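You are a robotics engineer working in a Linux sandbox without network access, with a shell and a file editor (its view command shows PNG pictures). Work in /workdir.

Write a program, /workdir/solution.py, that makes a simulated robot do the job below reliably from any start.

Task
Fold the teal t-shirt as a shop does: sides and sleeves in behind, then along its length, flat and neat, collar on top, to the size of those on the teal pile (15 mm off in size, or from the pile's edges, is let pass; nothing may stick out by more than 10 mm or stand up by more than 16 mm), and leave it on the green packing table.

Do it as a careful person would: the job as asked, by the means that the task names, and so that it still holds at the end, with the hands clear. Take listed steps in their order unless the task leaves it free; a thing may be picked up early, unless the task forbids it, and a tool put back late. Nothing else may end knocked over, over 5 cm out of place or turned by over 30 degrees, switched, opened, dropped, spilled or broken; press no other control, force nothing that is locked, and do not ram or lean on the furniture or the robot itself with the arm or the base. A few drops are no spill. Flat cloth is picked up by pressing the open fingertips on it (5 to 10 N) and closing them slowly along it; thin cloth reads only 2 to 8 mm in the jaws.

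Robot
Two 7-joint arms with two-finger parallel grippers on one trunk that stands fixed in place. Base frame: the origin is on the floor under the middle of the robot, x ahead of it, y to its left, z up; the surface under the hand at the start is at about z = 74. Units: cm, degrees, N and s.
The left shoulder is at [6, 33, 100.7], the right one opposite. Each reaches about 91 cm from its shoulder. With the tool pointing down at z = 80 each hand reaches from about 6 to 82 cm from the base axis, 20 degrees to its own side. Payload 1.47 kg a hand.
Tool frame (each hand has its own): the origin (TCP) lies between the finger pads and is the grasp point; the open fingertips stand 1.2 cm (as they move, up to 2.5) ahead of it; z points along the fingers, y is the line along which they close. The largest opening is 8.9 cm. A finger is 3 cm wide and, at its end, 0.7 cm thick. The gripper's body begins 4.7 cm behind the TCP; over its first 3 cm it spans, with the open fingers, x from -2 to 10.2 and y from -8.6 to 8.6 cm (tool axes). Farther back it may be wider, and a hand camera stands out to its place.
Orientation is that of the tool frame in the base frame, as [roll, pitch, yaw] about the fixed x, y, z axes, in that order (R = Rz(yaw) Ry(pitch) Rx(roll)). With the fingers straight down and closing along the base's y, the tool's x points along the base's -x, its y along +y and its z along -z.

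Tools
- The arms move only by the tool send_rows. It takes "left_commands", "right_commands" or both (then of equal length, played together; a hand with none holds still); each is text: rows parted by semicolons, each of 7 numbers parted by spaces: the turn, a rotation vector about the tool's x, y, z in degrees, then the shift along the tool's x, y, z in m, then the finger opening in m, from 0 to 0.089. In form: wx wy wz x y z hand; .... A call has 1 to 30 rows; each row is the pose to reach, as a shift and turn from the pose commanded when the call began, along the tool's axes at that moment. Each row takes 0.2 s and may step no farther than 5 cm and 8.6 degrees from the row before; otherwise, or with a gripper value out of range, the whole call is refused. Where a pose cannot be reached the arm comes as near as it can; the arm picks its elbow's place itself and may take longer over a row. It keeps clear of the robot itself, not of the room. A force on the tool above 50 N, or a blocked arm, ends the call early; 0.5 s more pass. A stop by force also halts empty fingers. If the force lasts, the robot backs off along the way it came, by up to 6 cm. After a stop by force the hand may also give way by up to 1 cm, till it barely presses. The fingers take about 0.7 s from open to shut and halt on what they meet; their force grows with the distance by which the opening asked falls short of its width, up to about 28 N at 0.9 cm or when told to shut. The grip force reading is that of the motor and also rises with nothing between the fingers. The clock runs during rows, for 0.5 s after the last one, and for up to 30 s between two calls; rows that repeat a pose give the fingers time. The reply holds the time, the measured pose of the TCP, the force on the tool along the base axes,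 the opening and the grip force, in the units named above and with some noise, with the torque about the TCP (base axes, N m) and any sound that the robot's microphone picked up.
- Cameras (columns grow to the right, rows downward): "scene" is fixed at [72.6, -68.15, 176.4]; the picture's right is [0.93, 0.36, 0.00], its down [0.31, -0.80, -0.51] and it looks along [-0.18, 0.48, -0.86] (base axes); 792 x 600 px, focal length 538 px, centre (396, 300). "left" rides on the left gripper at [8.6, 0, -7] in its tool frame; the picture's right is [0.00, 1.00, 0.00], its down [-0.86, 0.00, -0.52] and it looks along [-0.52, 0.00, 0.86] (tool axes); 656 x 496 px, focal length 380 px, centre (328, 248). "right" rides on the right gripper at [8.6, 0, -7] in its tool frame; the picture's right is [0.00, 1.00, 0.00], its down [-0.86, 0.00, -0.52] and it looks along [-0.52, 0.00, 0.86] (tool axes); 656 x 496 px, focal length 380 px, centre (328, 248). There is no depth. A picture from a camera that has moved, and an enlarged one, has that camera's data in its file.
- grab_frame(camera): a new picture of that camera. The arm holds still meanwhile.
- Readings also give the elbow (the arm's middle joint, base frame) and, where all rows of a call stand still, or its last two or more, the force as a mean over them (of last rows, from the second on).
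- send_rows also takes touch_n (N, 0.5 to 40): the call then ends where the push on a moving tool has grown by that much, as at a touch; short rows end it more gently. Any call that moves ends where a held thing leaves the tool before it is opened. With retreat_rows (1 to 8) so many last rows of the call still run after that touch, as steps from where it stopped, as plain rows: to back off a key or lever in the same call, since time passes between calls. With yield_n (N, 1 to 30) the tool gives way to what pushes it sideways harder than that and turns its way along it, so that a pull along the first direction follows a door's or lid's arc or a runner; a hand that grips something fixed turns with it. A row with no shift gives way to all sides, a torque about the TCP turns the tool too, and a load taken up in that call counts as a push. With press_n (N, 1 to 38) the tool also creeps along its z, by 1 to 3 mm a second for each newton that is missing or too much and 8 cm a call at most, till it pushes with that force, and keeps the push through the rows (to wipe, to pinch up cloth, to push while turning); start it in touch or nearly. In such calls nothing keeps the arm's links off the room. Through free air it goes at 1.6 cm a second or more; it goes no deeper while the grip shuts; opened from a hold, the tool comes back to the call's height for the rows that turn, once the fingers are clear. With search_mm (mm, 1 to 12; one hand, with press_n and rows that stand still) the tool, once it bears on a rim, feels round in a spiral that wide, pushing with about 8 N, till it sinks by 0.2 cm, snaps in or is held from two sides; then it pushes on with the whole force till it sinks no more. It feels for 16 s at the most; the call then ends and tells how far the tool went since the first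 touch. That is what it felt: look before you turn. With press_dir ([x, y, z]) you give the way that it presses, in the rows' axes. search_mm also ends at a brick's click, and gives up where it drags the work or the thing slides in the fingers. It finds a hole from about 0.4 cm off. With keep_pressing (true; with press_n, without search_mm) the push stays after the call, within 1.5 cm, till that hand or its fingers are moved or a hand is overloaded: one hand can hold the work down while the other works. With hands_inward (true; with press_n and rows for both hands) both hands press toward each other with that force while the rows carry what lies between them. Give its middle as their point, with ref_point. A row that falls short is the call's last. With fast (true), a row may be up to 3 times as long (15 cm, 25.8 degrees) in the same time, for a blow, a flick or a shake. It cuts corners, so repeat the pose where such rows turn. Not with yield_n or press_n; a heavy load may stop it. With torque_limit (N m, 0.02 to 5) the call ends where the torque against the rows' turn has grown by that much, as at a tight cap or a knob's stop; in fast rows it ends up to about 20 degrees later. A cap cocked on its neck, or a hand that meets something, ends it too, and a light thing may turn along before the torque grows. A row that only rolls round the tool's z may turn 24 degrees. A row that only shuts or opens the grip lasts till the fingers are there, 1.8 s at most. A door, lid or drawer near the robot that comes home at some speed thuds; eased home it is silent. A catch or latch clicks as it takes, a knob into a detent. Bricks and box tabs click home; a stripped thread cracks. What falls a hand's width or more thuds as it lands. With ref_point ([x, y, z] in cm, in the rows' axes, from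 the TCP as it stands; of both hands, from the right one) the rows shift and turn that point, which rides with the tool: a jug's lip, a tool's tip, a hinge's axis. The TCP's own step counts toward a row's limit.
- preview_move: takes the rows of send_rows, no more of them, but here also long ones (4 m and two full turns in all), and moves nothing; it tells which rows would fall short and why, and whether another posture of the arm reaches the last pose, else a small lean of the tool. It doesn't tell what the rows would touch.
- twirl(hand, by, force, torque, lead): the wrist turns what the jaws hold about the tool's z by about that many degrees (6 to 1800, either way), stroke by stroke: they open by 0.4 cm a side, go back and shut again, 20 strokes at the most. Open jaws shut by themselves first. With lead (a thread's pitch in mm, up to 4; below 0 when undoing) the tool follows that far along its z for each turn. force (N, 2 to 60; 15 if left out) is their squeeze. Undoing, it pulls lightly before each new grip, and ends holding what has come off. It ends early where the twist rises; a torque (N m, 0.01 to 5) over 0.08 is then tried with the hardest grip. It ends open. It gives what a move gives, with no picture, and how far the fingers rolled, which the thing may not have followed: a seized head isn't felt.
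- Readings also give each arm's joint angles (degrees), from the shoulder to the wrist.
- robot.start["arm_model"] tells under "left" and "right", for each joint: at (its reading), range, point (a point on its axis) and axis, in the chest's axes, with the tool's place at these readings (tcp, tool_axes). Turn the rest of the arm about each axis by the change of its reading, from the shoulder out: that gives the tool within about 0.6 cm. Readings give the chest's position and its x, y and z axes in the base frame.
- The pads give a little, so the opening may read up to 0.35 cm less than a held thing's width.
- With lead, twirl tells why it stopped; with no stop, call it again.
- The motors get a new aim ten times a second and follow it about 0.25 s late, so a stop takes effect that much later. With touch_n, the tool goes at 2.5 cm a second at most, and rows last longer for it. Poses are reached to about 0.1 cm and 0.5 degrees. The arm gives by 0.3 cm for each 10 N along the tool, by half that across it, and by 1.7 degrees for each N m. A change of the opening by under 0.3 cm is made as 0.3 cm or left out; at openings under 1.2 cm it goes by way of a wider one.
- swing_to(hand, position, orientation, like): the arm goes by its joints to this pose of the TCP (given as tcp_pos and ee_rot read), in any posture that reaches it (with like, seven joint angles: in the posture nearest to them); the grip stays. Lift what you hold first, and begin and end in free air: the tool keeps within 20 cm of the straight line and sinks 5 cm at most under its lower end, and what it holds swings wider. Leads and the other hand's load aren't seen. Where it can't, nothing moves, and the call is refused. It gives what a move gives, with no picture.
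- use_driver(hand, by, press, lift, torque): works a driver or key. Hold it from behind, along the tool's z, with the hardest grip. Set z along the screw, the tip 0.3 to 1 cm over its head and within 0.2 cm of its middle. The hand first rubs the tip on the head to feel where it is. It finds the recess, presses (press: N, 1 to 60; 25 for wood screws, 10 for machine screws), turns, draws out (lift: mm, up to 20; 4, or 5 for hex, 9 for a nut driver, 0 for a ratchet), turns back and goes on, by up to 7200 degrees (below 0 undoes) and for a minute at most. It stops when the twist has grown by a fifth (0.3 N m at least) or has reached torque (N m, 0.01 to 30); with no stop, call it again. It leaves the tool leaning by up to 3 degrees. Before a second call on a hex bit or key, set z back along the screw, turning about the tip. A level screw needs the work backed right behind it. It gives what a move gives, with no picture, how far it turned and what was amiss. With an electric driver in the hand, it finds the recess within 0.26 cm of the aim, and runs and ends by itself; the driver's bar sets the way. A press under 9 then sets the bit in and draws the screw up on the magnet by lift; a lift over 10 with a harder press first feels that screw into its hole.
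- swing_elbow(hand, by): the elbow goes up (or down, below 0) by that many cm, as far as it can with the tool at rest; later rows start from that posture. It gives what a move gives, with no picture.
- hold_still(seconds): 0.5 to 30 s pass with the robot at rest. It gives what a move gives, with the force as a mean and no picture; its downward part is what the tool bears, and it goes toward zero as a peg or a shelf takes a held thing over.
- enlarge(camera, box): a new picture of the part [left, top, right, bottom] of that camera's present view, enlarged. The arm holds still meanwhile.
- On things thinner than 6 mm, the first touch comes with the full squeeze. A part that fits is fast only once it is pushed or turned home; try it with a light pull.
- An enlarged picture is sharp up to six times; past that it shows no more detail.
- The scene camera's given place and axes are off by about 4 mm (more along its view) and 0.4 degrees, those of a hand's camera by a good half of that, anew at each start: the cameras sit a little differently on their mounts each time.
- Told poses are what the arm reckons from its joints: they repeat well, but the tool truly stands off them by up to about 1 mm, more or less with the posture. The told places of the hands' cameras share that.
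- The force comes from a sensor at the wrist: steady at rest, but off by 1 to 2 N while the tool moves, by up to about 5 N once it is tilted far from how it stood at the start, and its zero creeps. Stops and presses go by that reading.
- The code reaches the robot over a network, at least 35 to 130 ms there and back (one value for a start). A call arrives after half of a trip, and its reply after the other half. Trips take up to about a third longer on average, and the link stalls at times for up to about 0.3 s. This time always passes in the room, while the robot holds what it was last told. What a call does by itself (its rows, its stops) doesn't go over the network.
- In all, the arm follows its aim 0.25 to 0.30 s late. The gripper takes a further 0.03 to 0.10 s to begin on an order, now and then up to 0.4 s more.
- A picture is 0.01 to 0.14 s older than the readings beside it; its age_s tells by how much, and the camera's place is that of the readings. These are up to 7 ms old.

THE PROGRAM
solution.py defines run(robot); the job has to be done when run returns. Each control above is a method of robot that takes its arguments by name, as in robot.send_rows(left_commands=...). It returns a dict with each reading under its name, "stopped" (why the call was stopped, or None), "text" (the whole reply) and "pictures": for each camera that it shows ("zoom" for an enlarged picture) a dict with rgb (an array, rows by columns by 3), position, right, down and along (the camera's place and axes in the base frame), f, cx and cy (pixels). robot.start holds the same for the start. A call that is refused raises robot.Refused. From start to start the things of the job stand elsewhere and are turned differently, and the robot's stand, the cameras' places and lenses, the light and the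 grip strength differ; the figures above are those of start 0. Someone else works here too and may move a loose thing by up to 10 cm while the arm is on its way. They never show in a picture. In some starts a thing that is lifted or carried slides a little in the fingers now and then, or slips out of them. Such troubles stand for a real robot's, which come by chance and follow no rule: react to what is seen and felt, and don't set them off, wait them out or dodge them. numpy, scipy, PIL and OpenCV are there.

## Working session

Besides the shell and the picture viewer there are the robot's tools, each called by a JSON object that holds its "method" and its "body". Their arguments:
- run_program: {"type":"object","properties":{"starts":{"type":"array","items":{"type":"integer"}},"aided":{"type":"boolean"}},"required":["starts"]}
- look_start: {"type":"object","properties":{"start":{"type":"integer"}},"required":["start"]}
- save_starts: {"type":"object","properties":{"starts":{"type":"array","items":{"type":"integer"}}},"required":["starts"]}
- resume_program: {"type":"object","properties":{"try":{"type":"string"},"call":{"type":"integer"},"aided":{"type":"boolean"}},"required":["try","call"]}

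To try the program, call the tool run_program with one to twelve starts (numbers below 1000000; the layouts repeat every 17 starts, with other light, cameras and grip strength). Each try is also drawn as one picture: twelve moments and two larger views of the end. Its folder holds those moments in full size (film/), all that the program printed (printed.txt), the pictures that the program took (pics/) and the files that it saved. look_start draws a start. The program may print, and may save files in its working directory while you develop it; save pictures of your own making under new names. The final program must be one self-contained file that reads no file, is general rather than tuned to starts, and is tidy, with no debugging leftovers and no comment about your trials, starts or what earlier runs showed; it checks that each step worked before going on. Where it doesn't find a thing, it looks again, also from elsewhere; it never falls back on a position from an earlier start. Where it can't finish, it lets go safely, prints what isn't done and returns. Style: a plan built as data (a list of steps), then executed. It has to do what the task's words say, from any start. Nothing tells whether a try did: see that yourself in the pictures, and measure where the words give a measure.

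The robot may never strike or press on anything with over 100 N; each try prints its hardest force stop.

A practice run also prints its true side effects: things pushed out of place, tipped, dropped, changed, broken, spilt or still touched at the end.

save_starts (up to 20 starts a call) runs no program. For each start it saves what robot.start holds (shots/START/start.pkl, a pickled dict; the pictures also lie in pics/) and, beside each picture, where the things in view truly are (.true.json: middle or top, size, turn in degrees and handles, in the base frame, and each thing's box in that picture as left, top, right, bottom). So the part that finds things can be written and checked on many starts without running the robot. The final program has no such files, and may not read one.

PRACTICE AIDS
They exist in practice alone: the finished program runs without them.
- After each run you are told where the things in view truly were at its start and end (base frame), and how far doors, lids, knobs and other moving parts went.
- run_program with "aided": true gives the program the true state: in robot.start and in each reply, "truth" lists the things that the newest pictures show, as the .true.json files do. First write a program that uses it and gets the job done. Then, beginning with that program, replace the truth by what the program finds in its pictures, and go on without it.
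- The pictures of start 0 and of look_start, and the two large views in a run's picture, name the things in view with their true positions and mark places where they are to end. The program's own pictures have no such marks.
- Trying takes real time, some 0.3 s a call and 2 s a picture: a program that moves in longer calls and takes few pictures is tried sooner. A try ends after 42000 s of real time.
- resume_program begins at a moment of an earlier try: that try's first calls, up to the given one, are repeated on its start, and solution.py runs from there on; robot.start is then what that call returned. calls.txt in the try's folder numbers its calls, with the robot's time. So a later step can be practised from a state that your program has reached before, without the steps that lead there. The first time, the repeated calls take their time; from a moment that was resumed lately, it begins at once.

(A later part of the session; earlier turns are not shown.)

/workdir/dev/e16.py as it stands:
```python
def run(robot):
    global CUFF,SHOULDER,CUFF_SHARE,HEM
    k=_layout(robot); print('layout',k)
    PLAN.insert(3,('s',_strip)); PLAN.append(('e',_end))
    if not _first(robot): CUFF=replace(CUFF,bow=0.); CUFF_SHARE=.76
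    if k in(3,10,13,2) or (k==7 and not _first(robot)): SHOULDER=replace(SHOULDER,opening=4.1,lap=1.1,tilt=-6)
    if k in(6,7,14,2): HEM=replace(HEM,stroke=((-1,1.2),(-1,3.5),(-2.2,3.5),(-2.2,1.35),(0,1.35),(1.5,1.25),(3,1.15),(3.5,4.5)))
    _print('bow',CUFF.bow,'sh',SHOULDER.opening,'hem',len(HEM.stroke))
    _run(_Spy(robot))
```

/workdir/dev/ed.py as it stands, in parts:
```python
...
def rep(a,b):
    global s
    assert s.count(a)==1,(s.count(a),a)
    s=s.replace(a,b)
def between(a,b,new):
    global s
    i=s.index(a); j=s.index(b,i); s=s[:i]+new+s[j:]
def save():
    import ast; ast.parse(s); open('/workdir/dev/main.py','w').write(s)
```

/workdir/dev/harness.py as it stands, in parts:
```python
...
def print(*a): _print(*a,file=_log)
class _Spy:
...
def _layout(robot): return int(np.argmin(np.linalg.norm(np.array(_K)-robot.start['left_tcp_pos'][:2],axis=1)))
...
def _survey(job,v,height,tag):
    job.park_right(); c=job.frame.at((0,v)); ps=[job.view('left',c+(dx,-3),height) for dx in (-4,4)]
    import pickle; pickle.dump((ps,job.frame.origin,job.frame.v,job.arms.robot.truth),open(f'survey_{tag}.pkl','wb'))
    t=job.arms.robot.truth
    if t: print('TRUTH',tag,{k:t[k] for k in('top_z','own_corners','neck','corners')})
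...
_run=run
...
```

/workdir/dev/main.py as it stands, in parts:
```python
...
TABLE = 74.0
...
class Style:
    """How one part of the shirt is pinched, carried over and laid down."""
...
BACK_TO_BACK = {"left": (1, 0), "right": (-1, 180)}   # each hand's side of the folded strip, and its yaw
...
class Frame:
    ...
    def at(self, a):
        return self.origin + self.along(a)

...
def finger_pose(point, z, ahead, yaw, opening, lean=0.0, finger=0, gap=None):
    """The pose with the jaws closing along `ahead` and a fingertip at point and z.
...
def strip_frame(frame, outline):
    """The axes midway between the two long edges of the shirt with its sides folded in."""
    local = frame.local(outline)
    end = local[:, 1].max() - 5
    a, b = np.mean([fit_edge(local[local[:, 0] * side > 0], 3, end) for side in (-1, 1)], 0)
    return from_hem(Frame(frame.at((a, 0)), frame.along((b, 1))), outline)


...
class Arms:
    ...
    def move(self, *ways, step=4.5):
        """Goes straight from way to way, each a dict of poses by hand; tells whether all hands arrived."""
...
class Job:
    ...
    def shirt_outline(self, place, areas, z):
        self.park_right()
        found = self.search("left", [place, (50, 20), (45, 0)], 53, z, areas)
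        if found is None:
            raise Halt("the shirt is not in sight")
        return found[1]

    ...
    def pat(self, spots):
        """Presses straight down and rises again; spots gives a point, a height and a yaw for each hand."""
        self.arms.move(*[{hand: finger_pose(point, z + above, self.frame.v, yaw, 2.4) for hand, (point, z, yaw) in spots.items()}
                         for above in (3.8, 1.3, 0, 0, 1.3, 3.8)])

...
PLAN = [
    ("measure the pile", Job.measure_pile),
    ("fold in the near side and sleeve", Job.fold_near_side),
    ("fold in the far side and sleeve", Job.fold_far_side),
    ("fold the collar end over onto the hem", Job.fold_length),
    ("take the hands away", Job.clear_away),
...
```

View /workdir/pics/end.png

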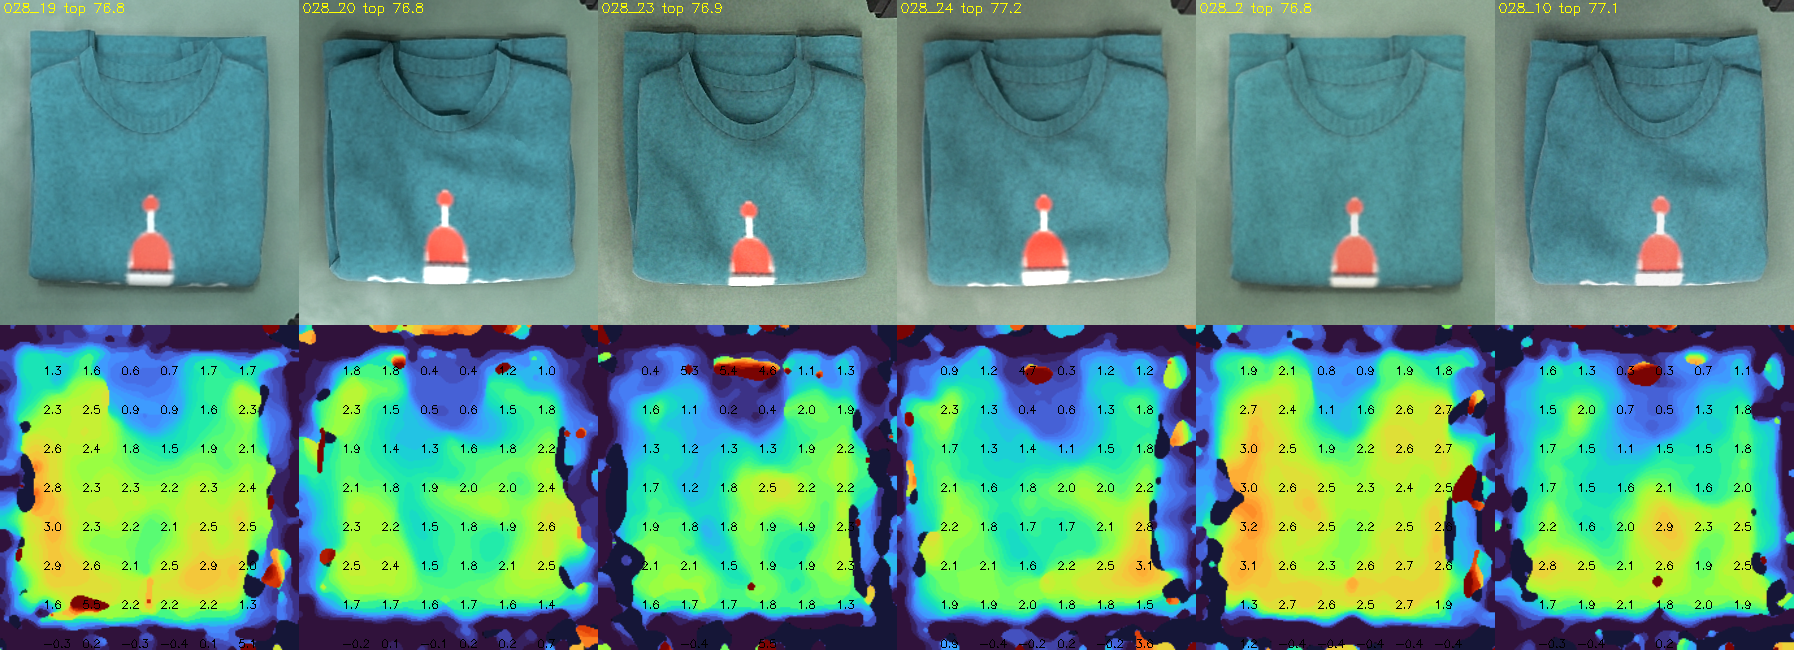

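```bash
cd /workdir; wc -l dev/main.py dev/harness.py dev/e16.py; cat dev/main.py | sed -n 1,420p
```

```text
  646 dev/main.py
   73 dev/harness.py
    9 dev/e16.py
  728 total
"""Folds a t-shirt that lies face down on the table to the size of those on the pile.

Lengths are in cm and angles in degrees, in the robot's base frame.
"""
from collections import namedtuple
from dataclasses import dataclass, replace

import cv2
import numpy as np
from scipy.spatial import cKDTree
from scipy.spatial.transform import Rotation

HANDS = ("left", "right")
TABLE = 74.0
CLOTH = 0.4                 # front and back of the shirt together
WIDE_OPEN = 8.9
PINCH_FORCE = 7.0
CLIMB, DESCENT = 1.0, 0.7   # slopes of a carry at which the hanging cloth neither drags the rest nor goes slack
HELD = 0.1                  # jaws that read less than this are empty
HOVER = TABLE + 10.0        # fingertip height for a close look before a pinch
WORK_PLACE = (41.5, 12.0)   # both arms reach all round a shirt that has its middle here
PARKED = (40.0, -25.0, 100.0)
ROOMY = {"left": [(50, 20, 102), (55, 32, 108)], "right": [(45, -20, 102), (50, -32, 108)]}

# Joint angles that choose the arms' postures.
SIDE_BY_SIDE = {"left": (20, 0, 0, 110, 0, 70, 110), "right": (20, -10, 0, 115, 0, 75, -70)}
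LEFT_ELBOW_OUT = {-5: (-20, 57, 80, 105, -55, 75, 70), 31: (-80, 62, 97, 130, -64, 77, 48)}

Pose = namedtuple("Pose", "position rotation opening")


class Halt(Exception):
    """The job cannot go on."""


@dataclass(frozen=True)
class Style:
    """How one part of the shirt is pinched, carried over and laid down."""
    opening: float   # of the jaws as they are set down
    lap: float       # how far the outer finger stands in from the edge
    tilt: float      # of the hand in the pinch, so that both fingers bear on cloth of uneven thickness
    least: float     # the jaws read at least this on a good catch
    arc: float       # height of the way over
    bow: float       # how far that way swings toward the hem, which draws the shoulder over
    slack: float     # cloth that the bends take up
    lean: float      # of the hand at the end, away from the fold
    stroke: tuple    # way of the finger that unrolls the pinched edge: (forward, height over what lies below)


HEM = Style(opening=3.0, lap=0.0, tilt=0, least=0.12, arc=2.3, bow=0, slack=0.5, lean=10,
            stroke=((-0.3, 1.05), (0.65, 1.1), (1.6, 1.1), (2.6, 1.1), (3.2, 2.4), (3.2, 5.6)))
CUFF = Style(opening=3.0, lap=0.35, tilt=0, least=0.32, arc=5.0, bow=2.2, slack=1.7, lean=0,
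             stroke=((-0.3, 0.9), (0.7, 0.85), (1.75, 0.85), (2.8, 0.85), (3.4, 2.2), (3.4, 5.4)))
SHOULDER = Style(opening=3.5, lap=0.9, tilt=-8, least=0.12, arc=8.0, bow=0, slack=0.7, lean=0,
                 stroke=((-1, 1.3), (-1, 2.5), (-1, 4.5), (-3, 4.5), (-3, 1.7), (-1, 1.7), (1, 1.7), (2.5, 1.6),
                         (4.2, 1.6), (4.7, 5.5)))
SHOULDER_INSET = 0.6
CUFF_SHARE = 0.6
BACK_TO_BACK = {"left": (1, 0), "right": (-1, 180)}   # each hand's side of the folded strip, and its yaw


@dataclass
class Grip:
    """A place on the shirt's edge for one hand."""
    edge: np.ndarray
    inward: np.ndarray
    style: Style
    yaw: float       # the hand's yaw is kept near this
    top: float       # height of the cloth there

    @property
    def point(self):
        """The spot under the inner finger, which stays still in the pinch."""
        return self.edge + self.inward * (self.style.opening + self.style.lap)


# ---------------------------------------------------------------- geometry

def unit(a):
    a = np.asarray(a, float)
    return a / np.linalg.norm(a)


def turned(a, degrees):
    c, s = np.cos(np.radians(degrees)), np.sin(np.radians(degrees))
    return np.array([c * a[0] - s * a[1], s * a[0] + c * a[1]])


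def angle_from(a, b):
    return np.degrees(np.arctan2(a[0] * b[1] - a[1] * b[0], a @ b))


class Frame:
    """The shirt's own axes: from the middle of the hem, u across (away from the robot), v to the collar."""

    def __init__(self, origin, v):
        self.origin, self.v = np.array(origin, float), unit(v)
        self.u = turned(self.v, 90 if self.v[1] < 0 else -90)

    def along(self, a):
        return a[0] * self.u + a[1] * self.v

    def at(self, a):
        return self.origin + self.along(a)

    def local(self, points):
        return (np.asarray(points) - self.origin) @ np.array([self.u, self.v]).T


def down(yaw, lean=(0, 0)):
    """Fingers down, the tool's x at this yaw, the top of the hand leaning toward (x, y) by degrees."""
    upright = Rotation.from_euler("xyz", [180, 0, yaw], degrees=True)
    return Rotation.from_rotvec([-lean[1], lean[0], 0], degrees=True) * upright


def finger_pose(point, z, ahead, yaw, opening, lean=0.0, finger=0, gap=None):
    """The pose with the jaws closing along `ahead` and a fingertip at point and z.

    finger is 1 for the one ahead, -1 for the one behind and 0 for the middle between them;
    gap is how far apart they really are, where that is not the opening asked.
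    """
    gap = opening if gap is None else gap
    square = angle_from(np.array([1.0, 0.0]), ahead) + 90
    rotation = down(yaw + (square - yaw + 90) % 180 - 90, lean * ahead)
    closing = rotation.apply([0, 1, 0])
    closing *= np.sign(closing[:2] @ ahead)
    reach = 2.5 - 1.3 * (gap / WIDE_OPEN) ** 2
    position = np.array([*point, z]) - closing * finger * gap / 2 - rotation.apply([0, 0, reach])
    return Pose(position, rotation, opening)


def farthest(points, direction):
    score = points @ unit(direction)
    return points[score > score.max() - 0.06].mean(0)


def fit_edge(points, low, high):
    """(a, b) of the line u = a + b v through the points with v between low and high."""
    points = points[(points[:, 1] > low) & (points[:, 1] < high)]
    if len(points) < 10:
        raise Halt("an edge of the shirt is not where it should be")
    for _ in range(3):
        b, a = np.polyfit(points[:, 1], points[:, 0], 1)
        miss = np.abs(points[:, 0] - a - b * points[:, 1])
        points = points[miss <= max(0.15, np.percentile(miss, 80))]
    return a, b


def area(outline):
    return cv2.contourArea(outline.astype(np.float32))


def centroid(outline):
    m = cv2.moments(outline.astype(np.float32))
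    return np.array([m["m10"], m["m01"]]) / m["m00"]


# ---------------------------------------------------------------- seeing

def to_plane(picture, pixels, z):
    rays = picture["along"] + ((pixels[:, :1] - picture["cx"]) * picture["right"]
                               + (pixels[:, 1:] - picture["cy"]) * picture["down"]) / picture["f"]
    return (picture["position"] + rays * (z - picture["position"][2]) / rays[:, 2:])[:, :2]


def to_pixels(picture, points):
    offset = points - picture["position"]
    scale = picture["f"] / (offset @ picture["along"])
    return np.stack([picture["cx"] + scale * (offset @ picture["right"]),
                     picture["cy"] + scale * (offset @ picture["down"])], -1)


def teal_mask(picture):
    """Teal is told from the green table by its blueness, split between the two for each picture."""
    r, g, b = cv2.split(cv2.GaussianBlur(picture["rgb"].astype(np.float32), (0, 0), 1.0))
    tint = (b - r) / (b + r + 24)
    values = tint[(g > 1.08 * r) & (g > 30)]
    if values.size < 500 or np.ptp(np.percentile(values, [2, 99.5])) < 0.12:
        return np.zeros(tint.shape, np.uint8)
    cut = np.percentile(values, [2, 99.5]).mean()
    for _ in range(8):
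        cut = (np.median(values[values < cut]) + np.median(values[values >= cut])) / 2
    mask = ((tint > cut) & (g > 1.15 * r)).astype(np.uint8)
    return cv2.morphologyEx(mask, cv2.MORPH_OPEN, np.ones((3, 3), np.uint8))


def teal_contours(picture):
    """The outlines of teal things in pixels, the largest first."""
    soft = cv2.GaussianBlur(teal_mask(picture) * 255, (0, 0), 0.8)
    fine = (cv2.resize(soft, None, fx=3, fy=3) > 127).astype(np.uint8)
    found = cv2.findContours(fine, cv2.RETR_EXTERNAL, cv2.CHAIN_APPROX_NONE)[0]
    found = [(c[:, 0] + 0.5) / 3 for c in found]
    return sorted((c for c in found if area(c) > 600), key=area, reverse=True)


def in_clear_view(picture, pixels, opening):
    """Which pixels lie neither at the picture's border nor where the fingers show."""
    rows, columns = picture["rgb"].shape[:2]
    x, y = pixels.T
    inside = (x > 3) & (x < columns - 3) & (y > 3) & (y < rows - 3)
    below = (y - picture["cy"]) / picture["f"]
    if opening < WIDE_OPEN:
        return inside & (below < 0.06)
    return inside & ((below < 0.15) | (np.abs(x - picture["cx"]) / picture["f"] < 0.34))


def height_map(pictures, points, heights):
    """The height at each point of a 1 mm grid: that at which two views of the weave agree best."""
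    def blur(image, sigma):
        return cv2.GaussianBlur(image, (0, 0), sigma)

    greys = [np.log(p["rgb"].astype(np.float32).mean(2) + 8) for p in pictures]
    scores = []
    for z in heights:
        level = np.dstack([points, np.full(points.shape[:2], z)])
        views = []
        for picture, grey in zip(pictures, greys):
            where = (to_pixels(picture, level) - 0.5).astype(np.float32)
            view = cv2.remap(grey, where, None, cv2.INTER_CUBIC, borderMode=cv2.BORDER_REPLICATE)
            view = blur(view, 0.8) - blur(view, 4)
            views.append(view / np.sqrt(blur(view * view, 3) + 1e-5))
        a, b = views
        scores.append(blur(a * b, 5) / np.sqrt(blur(a * a, 5) * blur(b * b, 5) + 1e-9))
    scores = np.array(scores)
    return np.where(scores.max(0) > 0.4, heights[scores.argmax(0)], np.nan)


def grid(frame, us, vs):
    u, v = np.meshgrid(np.arange(*us, 0.1), np.arange(*vs, 0.1))
    return frame.origin + u[..., None] * frame.u + v[..., None] * frame.v


def open_shirt_frame(outline):
    """The axes of the open shirt: its line of symmetry, pointing to the end with the sleeves."""
    middle = centroid(outline)
    tree, some = cKDTree(outline - middle), outline[::12] - middle

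    def mismatch(angle):
        across = turned((1, 0), angle)
        return tree.query(some - 2 * np.outer(some @ across, across))[0].mean()

    angle = min(np.arange(-90, 90, 1.0), key=mismatch)
    angle = min(angle + np.arange(-1, 1, 0.1), key=mismatch)
    frame = Frame(middle, turned((0, 1), angle))
    local = frame.local(outline)
    if local[np.argmax(np.abs(local[:, 0])), 1] < 0:
        frame = Frame(middle, -frame.v)
    return from_hem(frame, outline)


def from_hem(frame, outline):
    """The same axes with their origin moved onto the hem."""
    u, v = frame.local(outline).T
    return Frame(frame.at((0, np.median(v[(np.abs(u) < 6) & (v < v.min() + 5)]))), frame.v)


def strip_frame(frame, outline):
    """The axes midway between the two long edges of the shirt with its sides folded in."""
    local = frame.local(outline)
    end = local[:, 1].max() - 5
    a, b = np.mean([fit_edge(local[local[:, 0] * side > 0], 3, end) for side in (-1, 1)], 0)
    return from_hem(Frame(frame.at((a, 0)), frame.along((b, 1))), outline)


def side_grips(frame, outline, side):
    """The grips by the hem's corner and on the cuff, on the near (-1) or far (1) side."""
    flip = np.array([side, 1.0])
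    local = frame.local(outline) * flip
    corner = farthest(local, (1, -1))
    a, b = fit_edge(local[local[:, 0] > corner[0] - 2], corner[1] + 1, corner[1] + 6)
    hem = np.array([a + b * (corner[1] + 2), corner[1] + 2])
    tip = farthest(local, (1, 0.3))
    sleeve = local[local[:, 0] > (tip[0] + 2 * hem[0]) / 3]
    if tip[0] < hem[0] + 4:
        raise Halt("a sleeve does not lie open")
    low = farthest(sleeve, (0.26, -1))
    inward = turned(unit(tip - low), 90)
    share = (sleeve - low) @ (tip - low) / np.sum((tip - low) ** 2)
    cuff = sleeve[(np.abs(share - CUFF_SHARE) < 0.15) & ((sleeve - low) @ inward < 1.5)].mean(0)
    grips = [Grip(frame.at(hem * flip), -side * frame.u, HEM, 90, TABLE + CLOTH),
             Grip(frame.at(cuff * flip), frame.along(inward * flip), CUFF, 90, TABLE + CLOTH)]
    return dict(zip(HANDS, sorted(grips, key=lambda grip: -grip.edge[1])))


def shoulder_grips(frame, outline):
    """The grips on the two shoulders, for hands that stand back to back."""
    local = frame.local(outline)
    length = local[:, 1].max()
    sides = local[(local[:, 1] > length - 7) & (local[:, 1] < length - 4), 0]
    local = local[local[:, 1] > length - 5]
    grips = {}
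    for hand, (side, yaw) in BACK_TO_BACK.items():
        u = side * (np.median(np.abs(sides[sides * side > 0])) - SHOULDER_INSET)
        edge = local[np.abs(local[:, 0] - u + side * 0.5) < 0.3, 1].max()
        grips[hand] = Grip(frame.at((u, edge)), -frame.v, SHOULDER, yaw, TABLE + 2 * CLOTH)
    return grips


def local_shift(picture, outline, grip):
    """How far the edge near a grip lies from the known outline in a close picture; None if it does not fit."""
    contours = teal_contours(picture)
    if not contours:
        return None
    pixels = np.vstack(contours)
    seen = to_plane(picture, pixels[in_clear_view(picture, pixels, grip.style.opening)], grip.top - 0.1)
    seen = seen[np.linalg.norm(seen - grip.edge, axis=1) < 5.5][::4]
    if len(seen) < 40:
        return None
    tree, shift = cKDTree(outline), np.zeros(2)
    for _ in range(30):
        miss, nearest = tree.query(seen - shift)
        shift = (seen - outline[nearest])[miss <= np.percentile(miss, 90)].mean(0)
    return shift if np.median(miss) < 0.3 and np.linalg.norm(shift) < 1.5 else None


# ---------------------------------------------------------------- moving

class Arms:
    """The robot's two arms, moved through poses in the base frame."""

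    def __init__(self, robot):
        self.robot, self.state = robot, robot.start
        self.opening = {hand: min(WIDE_OPEN, self.gap(hand)) for hand in HANDS}

    def gap(self, hand):
        return self.state[hand + "_finger_gap"]

    def pose(self, hand):
        return Pose(np.array(self.state[hand + "_tcp_pos"], float),
                    Rotation.from_euler("xyz", self.state[hand + "_ee_rot"], degrees=True), self.opening[hand])

    def picture(self, camera):
        picture = self.robot.grab_frame(camera=camera)["pictures"][camera]
        return {key: np.array(value) if isinstance(value, (list, tuple)) else value for key, value in picture.items()}

    def swing(self, hand, position, rotation, posture):
        """Goes to a pose in the posture nearest to the given one; by a roomier place if there is no direct way."""
        def go(position, rotation, posture):
            self.state = self.robot.swing_to(
                hand=hand, position=[float(v) for v in position], like=[float(v) for v in posture],
                orientation=[float(v) for v in rotation.as_euler("xyz", degrees=True)])

        for detour in (None, *ROOMY[hand]):
            try:
                if detour:
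                    go(detour, self.pose(hand).rotation, self.state[hand + "_joint angles"])
                    go(detour, rotation, posture)
                return go(position, rotation, posture)
            except self.robot.Refused:
                continue
        raise Halt(f"the {hand} arm finds no way")

    def rows(self, hand, poses):
        here = self.pose(hand)
        back = here.rotation.inv()
        rows = [(*(back * p.rotation).as_rotvec(degrees=True), *back.apply(p.position - here.position) / 100,
                 p.opening / 100) for p in poses]
        return "; ".join(" ".join(f"{value:.5f}" for value in row) for row in rows)

    def play(self, tracks, **options):
        """Plays one pose a row for each hand; tells whether all hands arrived."""
        count = len(next(iter(tracks.values())))
        for part in np.array_split(np.arange(count), -(-count // 30)):
            commands = {hand + "_commands": self.rows(hand, [track[i] for i in part]) for hand, track in tracks.items()}
            self.state = self.robot.send_rows(**commands, **options)
            for hand, track in tracks.items():
                self.opening[hand] = track[part[-1]].opening
            misses = [np.linalg.norm(self.pose(hand).position - track[part[-1]].position) for hand, track in tracks.items()]
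            if self.state["stopped"] or max(misses) > 1.0:
                return False
        return True

    def move(self, *ways, step=4.5):
        """Goes straight from way to way, each a dict of poses by hand; tells whether all hands arrived."""
        now = {hand: self.pose(hand) for hand in HANDS if any(hand in way for way in ways)}
        tracks = {hand: [] for hand in now}
        for way in ways:
            goal = {**now, **way}
            turns = {hand: (now[hand].rotation.inv() * goal[hand].rotation).as_rotvec(degrees=True) for hand in now}
            count = int(max(max(np.linalg.norm(goal[hand].position - now[hand].position) / step,
                                np.linalg.norm(turns[hand]) / 7.5) for hand in now)) + 1
            for hand, (position, rotation, opening) in now.items():
                for t in np.arange(1, count + 1) / count:
                    tracks[hand].append(Pose(position + (goal[hand].position - position) * t,
                                             rotation * Rotation.from_rotvec(turns[hand] * t, degrees=True),
                                             opening + (goal[hand].opening - opening) * t))
            now = goal
        return self.play(tracks)

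    def must_move(self, *ways, **options):
        if not self.move(*ways, **options):
            raise Halt(f"an arm did not arrive ({self.state['stopped'] or 'out of reach'})")

    def rise(self, z=92.0):
        """Takes each hand that is lower straight up to this height."""
        low = {hand: self.pose(hand) for hand in HANDS if self.pose(hand).position[2] < z - 1}
        for hand, pose in low.items():
            shoulder = np.array([6.0, 33.0 if hand == "left" else -33.0])
            out = pose.position[:2] - shoulder
            place = shoulder + unit(out) * np.clip(np.linalg.norm(out), 32, 62)
            low[hand] = pose._replace(position=np.array([*place, z]))
        if low:
            self.move(low)


# ---------------------------------------------------------------- the job

class Job:
    def __init__(self, robot):
        self.arms = Arms(robot)
        self.frame = self.pile_size = self.pile_edge = self.width = None

    # Looking

    def view(self, hand, place, height):
        """A picture from this height over the table, with the place clear of the fingers."""
        arms = self.arms
        pose = Pose(np.array([place[0], place[1] - 3.0, TABLE + height - 10.0]), down(90, (0, -22)), WIDE_OPEN)
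        here = arms.pose(hand)
        near = np.linalg.norm(here.position - pose.position) < 14 and (here.rotation.inv() * pose.rotation).magnitude() < 0.2
```

```bash
cd /workdir; sed -n '420,1000p' dev/main.py
```

```text
        near = np.linalg.norm(here.position - pose.position) < 14 and (here.rotation.inv() * pose.rotation).magnitude() < 0.2
        if not near:
            arms.rise()
            arms.swing(hand, pose.position, pose.rotation, SIDE_BY_SIDE[hand])
        if near or arms.opening[hand] < WIDE_OPEN:
            arms.move(*[{hand: pose}] * 3)
        return arms.picture(hand)

    def search(self, hand, places, height, z, areas):
        """A picture and the whole outline in it of a teal thing with such an area; None if there is none."""
        for place in places:
            for _ in range(3):
                picture = self.view(hand, place, height)
                found = [(c, to_plane(picture, c, z)) for c in teal_contours(picture)]
                found = [(c, outline) for c, outline in found if areas[0] / 2 < area(outline) < areas[1]]
                if not found:
                    break
                pixels, outline = min(found, key=lambda item: np.linalg.norm(centroid(item[1]) - place))
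                if in_clear_view(picture, pixels, WIDE_OPEN).all() and area(outline) > areas[0]:
                    return picture, outline
                place = (outline.min(0) + outline.max(0)) / 2 - (0, 3)
        return None

    def park_right(self):
        self.arms.rise()
        if self.arms.pose("right").position[1] > PARKED[1] + 5:
            self.arms.swing("right", PARKED, down(90), SIDE_BY_SIDE["right"])

    def shirt_outline(self, place, areas, z):
        self.park_right()
        found = self.search("left", [place, (50, 20), (45, 0)], 53, z, areas)
        if found is None:
            raise Halt("the shirt is not in sight")
        return found[1]

    # Handling

    def hover(self, grips):
        self.arms.must_move({hand: finger_pose(g.point, HOVER, g.inward, g.yaw, g.style.opening, finger=1)
                             for hand, g in grips.items()})

    def pinch(self, grips):
        """Presses the fingertips on the cloth and draws the outer finger to the inner one."""
        def pose(g, above, gap, opening):
            start = finger_pose(g.point, g.top + above, g.inward, g.yaw, g.style.opening, g.style.tilt, finger=1)
            return Pose(start.position + (*g.inward * (g.style.opening - gap) / 2, 0), start.rotation, opening)

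        self.arms.must_move(*[{hand: pose(g, above, g.style.opening, g.style.opening) for hand, g in grips.items()}
                              for above in (2.0, 1.0, 0.0)])
        tracks = {}
        for hand, g in grips.items():
            wide = g.style.opening
            steps = [(wide + 0.1, wide), (wide + 0.05, wide), (wide, wide),
                     *[(gap, gap) for gap in np.linspace(wide, 1.3, 4)], (0.7, 0.0), (0.4, 0.0)]
            tracks[hand] = [pose(g, 0.0, gap, opening) for gap, opening in steps]
        self.arms.play(tracks, press_n=PINCH_FORCE)

    def take(self, grips, outline):
        """Pinches the cloth at the grips and lifts it a little, again where a hand misses; None if the shirt has moved."""
        taken, wanted = {}, dict(grips)
        for attempt in range(4):
            self.hover(wanted)
            shifts = {hand: local_shift(self.arms.picture(hand), outline, grips[hand]) for hand in wanted}
            if attempt == 0 and any(shift is None for shift in shifts.values()):
                return None
            for hand, shift in shifts.items():
                if shift is not None:
                    wanted[hand] = replace(wanted[hand], edge=grips[hand].edge + shift)
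            self.pinch(wanted)
            self.arms.move(*[{hand: self.holding(g, g.point, g.top + 0.9, g.inward) for hand, g in wanted.items()}] * 2)
            for hand, g in list(wanted.items()):
                if self.arms.gap(hand) >= (g.style.least if attempt < 2 else HELD):
                    taken[hand] = wanted.pop(hand)
                else:
                    wanted[hand] = replace(g, style=replace(g.style, opening=g.style.opening + 0.3, lap=0.4))
            if not wanted:
                return taken
            self.arms.move({hand: finger_pose(g.point, g.top + 0.9, g.inward, g.yaw, g.style.opening, finger=1)
                            for hand, g in wanted.items()})
        raise Halt("the cloth could not be pinched")

    def carry(self, *ways, **options):
        arrived = self.arms.move(*ways, **options)
        lost = [hand for hand in ways[0] if self.arms.gap(hand) < HELD]
        if lost:
            raise Halt(f"the cloth slipped out of the {' and '.join(lost)} hand")
        if not arrived:
            raise Halt(f"an arm did not arrive ({self.arms.state['stopped'] or 'out of reach'})")

    @staticmethod
    def holding(grip, point, z, ahead, lean=0.0):
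        return finger_pose(point, z, ahead, grip.yaw, 0.0, lean, finger=1, gap=0.4)

    def fold(self, grips, line, across, beds, lean=0.0):
        """Carries the held edge over the line through a point, in the direction across, and strokes it flat.

        beds are the heights of what each hand lays its part on; lean is that of the hands at the outset.
        """
        count = max(12, int(max((line - g.point) @ across for g in grips.values()) * 1.4))
        ways, ends = [{} for _ in range(count)], {}
        for hand, g in grips.items():
            span = 2 * (line - g.point) @ across - g.style.slack
            skew = angle_from(across, g.inward)
            for way, t in zip(ways, np.arange(1, count + 1) / count):
                share = (t + (1 - np.cos(np.pi * t)) / 2) / 2
                point, ahead = g.point + across * span * share, turned(across, skew * (1 - 2 * share))
                point = point - self.frame.v * g.style.bow * np.sin(np.pi * share ** 1.3)
                rise = min(g.style.arc, CLIMB * span * share, DESCENT * span * (1 - share))
                z = (g.top + 0.9) * (1 - share) + (beds[hand] + 1.0) * share + rise
                way[hand] = self.holding(g, point, z, ahead, lean * (1 - t) + g.style.lean * t)
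            ends[hand] = point, ahead
        self.carry(*ways)
        self.release(grips, ends, beds)

    def release(self, grips, ends, beds):
        """Opens the jaws and strokes the pinched edge out with the finger on the side of the fold."""
        ways = []
        for index in range(1 + max(len(g.style.stroke) for g in grips.values())):
            ways.append({})
            for hand, g in grips.items():
                point, ahead = ends[hand]
                path = [(-0.4, 1.1, 2.0), *[(forward, z, 3.0) for forward, z in g.style.stroke]]
                forward, z, opening = path[min(index, len(path) - 1)]
                ways[-1][hand] = finger_pose(point + ahead * forward, beds[hand] + z, ahead, g.yaw, opening, g.style.lean, finger=-1)
        self.arms.move(*ways)

    def pat(self, spots):
        """Presses straight down and rises again; spots gives a point, a height and a yaw for each hand."""
        self.arms.move(*[{hand: finger_pose(point, z + above, self.frame.v, yaw, 2.4) for hand, (point, z, yaw) in spots.items()}
                         for above in (3.8, 1.3, 0, 0, 1.3, 3.8)])

    # The steps of the plan

    def measure_pile(self):
        found = self.search("right", [(38, -26), (45, -35), (35, -15)], 38, TABLE + 3, (180, 600))
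        if found is None:
            raise Halt("the pile is not in sight")
        middle = centroid(found[1])
        pictures = [self.view("right", middle + (dx, -4), 38) for dx in (-4, 4, 0)]
        heights = height_map(pictures[:2], grid(Frame(middle, (0, 1)), (-5, 5), (-5, 5)), TABLE + np.arange(0, 12, 0.15))
        if np.isnan(heights).mean() > 0.5:
            raise Halt("the pile's height could not be seen")
        rim = np.nanmedian(heights) - 1.0
        outline = min((to_plane(pictures[2], c, rim) for c in teal_contours(pictures[2])),
                      key=lambda o: np.linalg.norm(centroid(o) - middle))
        self.pile_size = sorted(cv2.minAreaRect(outline.astype(np.float32))[1])
        self.pile_edge = outline[:, 1].max()
        self.width = self.pile_size[0] + 0.4
        print(f"Those on the pile measure {self.pile_size[0]:.1f} x {self.pile_size[1]:.1f} cm.")

    def fold_near_side(self):
        """Also draws the shirt to the work place, by the same two grips."""
        for _ in range(4):
            outline = self.shirt_outline((48, 12), (900, 2200), TABLE + 0.35)
            frame = open_shirt_frame(outline)
            grips = self.take(side_grips(frame, outline, -1), outline)
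            if grips:
                break
        else:
            raise Halt("the shirt does not keep still")
        half = frame.local(outline)[:, 1].max() / 2
        middle, sign = frame.at((0, half)), np.sign(frame.v[1])
        pull = max(middle[0] - WORK_PLACE[0], 2.0)
        y = max(WORK_PLACE[1] + sign * 0.75, self.pile_edge + half + (4.5 if sign > 0 else 2.5))
        y = np.clip(y, middle[1] - 0.4 * pull, middle[1] + 0.4 * pull)
        self.frame = goal = Frame((middle[0] - pull, y - sign * half), (0, sign))
        turn = angle_from(frame.v, goal.v)
        grips = {hand: replace(g, edge=goal.at(frame.local(g.edge)), inward=turned(g.inward, turn)) for hand, g in grips.items()}
        self.carry({hand: self.holding(g, g.point, g.top + 0.9, g.inward, 20) for hand, g in grips.items()}, step=1.5)
        self.fold(grips, goal.at((-self.width / 2, 0)), goal.u, dict.fromkeys(HANDS, TABLE + CLOTH), lean=20)

    def fold_far_side(self):
        for _ in range(4):
            outline = self.shirt_outline(self.frame.at((4, 20)), (700, 1800), TABLE + 0.4)
            local = self.frame.local(outline)
            a, b = fit_edge(local[local[:, 0] < -3], 3, local[:, 1].max() - 6)
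            frame = Frame(self.frame.at((a + self.width / 2, 0)), self.frame.along((b, 1)))
            self.frame = frame = from_hem(frame, outline)
            grips = self.take(side_grips(frame, outline, 1), outline)
            if grips:
                break
        else:
            raise Halt("the shirt does not keep still")
        beds = {hand: TABLE + CLOTH * (1 if g.edge @ frame.v < frame.at((0, 10)) @ frame.v else 2) for hand, g in grips.items()}
        self.fold(grips, frame.at((self.width / 2, 0)), -frame.u, beds)

    def fold_length(self):
        for _ in range(4):
            outline = self.shirt_outline(self.frame.at((0, 20)), (500, 1100), TABLE + 0.6)
            self.frame = frame = strip_frame(self.frame, outline)
            grips = shoulder_grips(frame, outline)
            x, y = grips["left"].point
            posture = [np.interp(y, list(LEFT_ELBOW_OUT), joint) for joint in zip(*LEFT_ELBOW_OUT.values())]
            self.arms.swing("left", (x + 4, y, 94), down(0), posture)
            self.arms.must_move({"right": Pose(np.array([*grips["right"].point - (3, 0), 92]), down(180), SHOULDER.opening)})
            grips = self.take(grips, outline)
            if grips:
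                break
        else:
            raise Halt("the shirt does not keep still")
        length = frame.local(outline)[:, 1].max()
        self.fold(grips, frame.at((0, length / 2)), -frame.v, dict.fromkeys(HANDS, TABLE + 3 * CLOTH))
        for v, height in ((2.8, 1.0), (11.5, 1.2), (length / 2 - 3.7, 1.2)):
            self.pat({hand: (frame.at((side * 6.8, v)), TABLE + height, yaw) for hand, (side, yaw) in BACK_TO_BACK.items()})

    def clear_away(self):
        self.arms.rise()


PLAN = [
    ("measure the pile", Job.measure_pile),
    ("fold in the near side and sleeve", Job.fold_near_side),
    ("fold in the far side and sleeve", Job.fold_far_side),
    ("fold the collar end over onto the hem", Job.fold_length),
    ("take the hands away", Job.clear_away),
]


def run(robot):
    job = Job(robot)
    for index, (_, step) in enumerate(PLAN):
        try:
            step(job)
        except (Halt, robot.Refused) as trouble:
            print(f"Stopped: {trouble}. Not done: {'; '.join(name for name, _ in PLAN[index:])}.")
            return
    print("The shirt is folded.")
```

```bash
cd /workdir; cat dev/harness.py; echo ------; cat dev/e16.py; echo ------; cat dev/mk.sh dev/sum.sh dev/ed.py; echo -----; cat dev/show.py
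```

```text
# ======== development harness
import time as _time
_log=open('log.txt','w',buffering=1)
_print=print
def print(*a): _print(*a,file=_log)
class _Spy:
    def __init__(s,r): s._r=r; s.start=r.start; s.Refused=r.Refused; s.t0=_time.time(); s.n=0; s.truth=None
    def __getattr__(s,name):
        f=getattr(s._r,name)
        def call(**kw):
            import sys
            fr=sys._getframe(1); names=[]
            while fr and len(names)<6:
                n=fr.f_code.co_name
                if n not in('play','move','must_move','<dictcomp>','<listcomp>','picture','swing') and not n.startswith('<'): names.append(n)
                fr=fr.f_back
            L=f(**kw); s.n+=1
            for x in L.get('truth',[]) or []:
                if isinstance(x,dict) and x.get('name')=='teal t-shirt': s.truth=x
            if name in('send_rows','swing_to'):
                hs=[h for h in HANDS if h+'_commands' in kw or kw.get('hand')==h]
                print(f"#{s.n} {names[0]}<{names[1]} t={L['clock']} real={_time.time()-s.t0:.0f} {'STOP '+str(L['stopped']) if L['stopped'] else ''}")
                for h in hs: print('    ',h[0],L[h+'_tcp_pos'],[round(v) for v in L[h+'_ee_rot']],'F',L[h+'_wrist_force'],'gap',L[h+'_finger_gap'],'gf',L[h+'_gripper_force'],'q',[round(v) for v in L[h+'_joint angles']])
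            else: print(f"#{s.n} {name} {kw.get('camera')} {names[:2]}")
            return L
        return call
_K=[[47.84,36.03],[42.07,41.42],[45.19,46.75],[45.2,40.83],[46.4,47.56],[46.39,45.24],[42.18,33.79],[36.34,28.6],[42.27,32.56],[38.84,36.62],[36.55,28.51],[45.0,28.76],[46.74,46.5],[42.87,41.54],[37.2,27.53],[46.27,44.27],[46.23,44.38]]
def _layout(robot): return int(np.argmin(np.linalg.norm(np.array(_K)-robot.start['left_tcp_pos'][:2],axis=1)))
def _variant(n):
    f='/workdir/dev/counter'; k=int(open(f).read()); open(f,'w').write(str(k+1)); return k%n
_ls=local_shift
def local_shift(p,o,g):
    s=_ls(p,o,g); print('  shift',None if s is None else np.round(s,2),'edge',np.round(g.edge,1)); return s
_so=Job.shirt_outline
def _so2(self,place,areas,z):
    o=_so(self,place,areas,z)
    if self.frame is not None:
        L=self.frame.local(o); f=lambda v,s:round(float((L[np.abs(L[:,1]-v)<.3,0]*s).max()),1) if (np.abs(L[:,1]-v)<.3).any() else None
        vs=(1.5,5,10,15,20,25,30,33,36)
        print('OUT near',[f(v,-1) for v in vs],'far',[f(v,1) for v in vs],'v',np.round([L[:,1].min(),L[:,1].max()],1),'area',round(area(o)))
    t=self.arms.robot.truth
    if t: print('TRUTH',{k:t[k] for k in('top_z','own_corners','neck','corners')})
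    return o
Job.shirt_outline=_so2
def _survey(job,v,height,tag):
    job.park_right(); c=job.frame.at((0,v)); ps=[job.view('left',c+(dx,-3),height) for dx in (-4,4)]
    import pickle; pickle.dump((ps,job.frame.origin,job.frame.v,job.arms.robot.truth),open(f'survey_{tag}.pkl','wb'))
    t=job.arms.robot.truth
    if t: print('TRUTH',tag,{k:t[k] for k in('top_z','own_corners','neck','corners')})
def _strip(job): _survey(job,20+(3 if job.frame.v[1]<0 else 3)*job.frame.v[1],48,'strip')
def _end(job): _survey(job,9.5,34,'end')
_run=run

def _resume(robot,origin,v):
    job=Job(_Spy(robot)); job.frame=Frame(origin,v); job.width=17.5; job.pile_size=(17.5,19.); job.pile_edge=-14
    return job
def _back_to_back(job,vv):
    x,y=job.frame.at((7,vv))
    job.arms.rise()
    job.arms.swing("left", (x + 4, y, 94), down(0), [np.interp(y, list(LEFT_ELBOW_OUT), j) for j in zip(*LEFT_ELBOW_OUT.values())])
    job.arms.must_move({"right": Pose(np.array([*job.frame.at((-9,vv)), 92]), down(180), 3.)})
_rl=Job.release
def _rl2(self,grips,ends,beds):
    for h in grips: self.arms.picture(h)
    t=self.arms.robot.truth
    if t: print('HELD',[self.arms.gap(h) for h in HANDS],'neck',t['neck'],'mid',t['centre'])
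    _rl(self,grips,ends,beds)
Job.release=_rl2

_P=[[72.6, -68.15, 176.4], [71.53, -84.72, 158.29], [70.62, -76.86, 168.33], [56.84, -82.77, 164.96], [60.91, 106.63, 152.89], [-30.28, 72.41, 152.92], [58.94, -89.49, 155.04], [26.64, 73.51, 186.66], [-30.22, 79.97, 201.9], [37.66, 101.46, 160.47], [37.69, 108.08, 151.79], [68.62, -92.79, 155.13], [55.54, -93.61, 148.93], [66.78, 138.42, 167.0], [41.27, -87.35, 159.36], [7.56, -86.06, 149.88], [68.18, -75.29, 170.74]]
def _first(robot): return np.linalg.norm(np.array(robot.start['pictures']['scene']['position'])-_P[_layout(robot)])<.02
------
def run(robot):
    global CUFF,SHOULDER,CUFF_SHARE,HEM
    k=_layout(robot); print('layout',k)
    PLAN.insert(3,('s',_strip)); PLAN.append(('e',_end))
    if not _first(robot): CUFF=replace(CUFF,bow=0.); CUFF_SHARE=.76
    if k in(3,10,13,2) or (k==7 and not _first(robot)): SHOULDER=replace(SHOULDER,opening=4.1,lap=1.1,tilt=-6)
    if k in(6,7,14,2): HEM=replace(HEM,stroke=((-1,1.2),(-1,3.5),(-2.2,3.5),(-2.2,1.35),(0,1.35),(1.5,1.25),(3,1.15),(3.5,4.5)))
    _print('bow',CUFF.bow,'sh',SHOULDER.opening,'hem',len(HEM.stroke))
    _run(_Spy(robot))
------
cd /workdir; cat dev/main.py dev/harness.py dev/$1.py > solution.py; python3 -c "import ast;ast.parse(open('solution.py').read())"; date
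for r in /workdir/runs/$1; do python3 - $r <<'P'
import sys,re,pickle,glob,os,numpy as np
r=sys.argv[1]; L=open(r+'/log.txt').read()
out=re.findall(r'OUT near (\[.*?\]) far (\[.*?\])',L); held=re.findall(r'HELD (\[.*?\])',L)
w=''
if len(out)>1:
    a,b=map(eval,out[1]); w=[round(x+y,1) for x,y in zip(a,b) if x and y][::2]
e=''
for f in sorted(glob.glob(r+'/survey_end*.pkl')):
    ps,o,v,t=pickle.load(open(f,'rb'))
    if t: e+=f" neck-hem {(np.array(t['neck'][:2])-np.mean(t['own_corners'][:2],0)[:2])@v:.1f} top {t['top_z']}"
print(os.path.basename(r),open(r+'/printed.txt').read().strip().replace('\n',' ')[:150],'| w',w,'| held',' '.join(held).replace(', ','/'),'| pinches',L.count('pinch<take')//2,'|',e,' '.join(re.findall(r'(?:STOP|Stopped|NOTE|shift None).*',L))[:300])
P
done
s=open('/workdir/dev/main.py').read()
def rep(a,b):
    global s
    assert s.count(a)==1,(s.count(a),a)
    s=s.replace(a,b)
def between(a,b,new):
    global s
    i=s.index(a); j=s.index(b,i); s=s[:i]+new+s[j:]
def save():
    import ast; ast.parse(s); open('/workdir/dev/main.py','w').write(s)
-----
import sys,glob,pickle; sys.path[:0]=['/workdir/dev']
import numpy as np, cv2, main as S
from PIL import Image
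def ortho(path,vs,heights):
    ps,o,v,t=pickle.load(open(path,'rb')); F=S.Frame(o,v); G=S.grid(F,(-11.5,11.5),vs); k=1.0 if vs[1]>30 else 1.3
    G2=cv2.resize(G,None,fx=k,fy=k)
    im=cv2.remap(ps[0]['rgb'],(S.to_pixels(ps[0],np.dstack([G2,np.full(G2.shape[:2],75. if vs[1]>30 else 75.5)]))-.5).astype(np.float32),None,cv2.INTER_CUBIC)
    im=np.clip(im*(150/np.percentile(im[...,1],70)),0,255).astype(np.uint8)
    cv2.putText(im,path.split('/')[3].replace('start','')+(f" top {t['top_z']}" if t else ''),(3,12),0,.45,(255,255,0),1)
    if not heights: return im
    H=S.height_map(ps,G,np.arange(73.6,79.6,.1)); Z=np.where(np.isnan(H),74.3,H); Z=cv2.medianBlur(Z.astype(np.float32),5)
    col=cv2.applyColorMap(np.clip((Z-74)/4.5*255,0,255).astype(np.uint8),cv2.COLORMAP_TURBO)[...,::-1].copy(); col[np.isnan(H)]//=3
    col=cv2.resize(col,im.shape[1::-1])
    for r in range(35,Z.shape[0],30):
        for c in range(40,Z.shape[1]-30,30):
            if not np.isnan(H[r,c]): cv2.putText(col,f'{H[r,c]-74:.1f}',(int(c*k)-9,int(r*k)+4),0,.36,(0,0,0),1)
    return np.vstack([im,col])
if __name__=='__main__':
    tag=sys.argv[1]; out=[]; hs='-h' in sys.argv
    for a in sys.argv[2:]:
        for run in sorted(glob.glob(f'/workdir/runs/{a}')):
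            for f in sorted(glob.glob(f'{run}/survey_{tag}*.pkl')): out.append(ortho(f,(-2.5,41) if tag=='strip' else (-3,22),hs))
    n=min(len(out),(8 if len(out)<9 else 6) if tag=='strip' else 4 if len(out) in(7,8) else 6); out+=[out[0]*0]*(-len(out)%n)
    Image.fromarray(np.vstack([np.hstack(out[i:i+n]) for i in range(0,len(out),n)])).save(f'/workdir/pics/{tag}.png')
```

```bash
cd /workdir; cp dev/main.py dev/main_v2.py; cat > /tmp/p1.py <<'E'
import sys; sys.path.insert(0,'/workdir/dev')
import ed
from ed import rep,between,save
rep("    bow: float       # how far that way swings toward the hem, which draws the shoulder over\n","")
between("HEM = Style(","BACK_TO_BACK =",'''HEM = Style(opening=3.0, lap=0.0, tilt=0, least=0.12, arc=2.3, slack=0.5, lean=10,
            stroke=((-1, 1.2), (-1, 3.5), (-2.2, 3.5), (-2.2, 1.35), (0, 1.35), (1.5, 1.25), (3, 1.15), (3.5, 4.5)))
CUFF = Style(opening=3.0, lap=0.35, tilt=0, least=0.32, arc=5.0, slack=1.7, lean=0,
             stroke=((-0.3, 0.9), (0.7, 0.85), (1.75, 0.85), (2.8, 0.85), (3.4, 2.2), (3.4, 5.4)))
SHOULDER = Style(opening=4.1, lap=1.1, tilt=-6, least=0.12, arc=8.0, slack=0.55, lean=0,
                 stroke=((-1, 1.3), (-1, 2.5), (-1, 4.5), (-3, 4.5), (-3, 1.7), (-1, 1.7), (1, 1.7), (2.5, 1.6),
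                         (4.2, 1.6), (4.7, 5.5)))
SHOULDER_INSET = 0.6        # from the side of the folded strip to the grip
CUFF_SHARE = 0.76           # place of the grip along the cuff, from its lower corner
''')
rep("                point = point - self.frame.v * g.style.bow * np.sin(np.pi * share ** 1.3)\n","")
rep('''        for v, height in ((2.8, 1.0), (11.5, 1.2), (length / 2 - 3.7, 1.2)):
            self.pat({hand: (frame.at((side * 6.8, v)), TABLE + height, yaw) for hand, (side, yaw) in BACK_TO_BACK.items()})

''','''
    def find_packet(self):
        outline = self.shirt_outline(self.frame.at((0, 10)), (220, 700), TABLE + 1.2)
        self.frame = strip_frame(self.frame, outline)
        return outline

    def pat_flat(self):
        local = self.frame.local(self.find_packet())
        half, length = np.percentile(np.abs(local[:, 0]), 75), np.percentile(local[:, 1], 90)
        spots = []
        for u, vs in ((1.8 - half, np.linspace(2.8, length - 2.6, 4)), (0.0, np.linspace(length - 3.2, 3.5, 3)),
                      (half - 1.8, np.linspace(2.8, length - 2.6, 4))):
            spots += [self.frame.at((u, v)) for v in vs]
        self.pat(spots)

''')
between("    def pat(self, spots):","    # The steps of the plan",'''    def pat(self, spots):
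        """Presses straight down on each spot in turn, with the left hand."""
        self.arms.move(*[{"left": finger_pose(spot, TABLE + height, self.frame.u, 90, 2.4)}
                         for spot in spots for height in (5.0, 2.5, 1.2, 1.2, 2.5, 5.0)])

''')
rep('''    ("take the hands away"''','''    ("pat it flat", Job.pat_flat),
    ("take the hands away"''')
save()
E
python3 /tmp/p1.py
cat > dev/e17.py <<'E'
def run(robot):
    k=_layout(robot); print('layout',k)
    PLAN.insert(3,('s',_strip)); PLAN.insert(5,('e0',lambda j:_survey(j,9.5,34,'pre'))); PLAN.append(('e',_end))
    _run(_Spy(robot))
E
bash dev/mk.sh e17
```

```text
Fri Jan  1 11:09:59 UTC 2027
```

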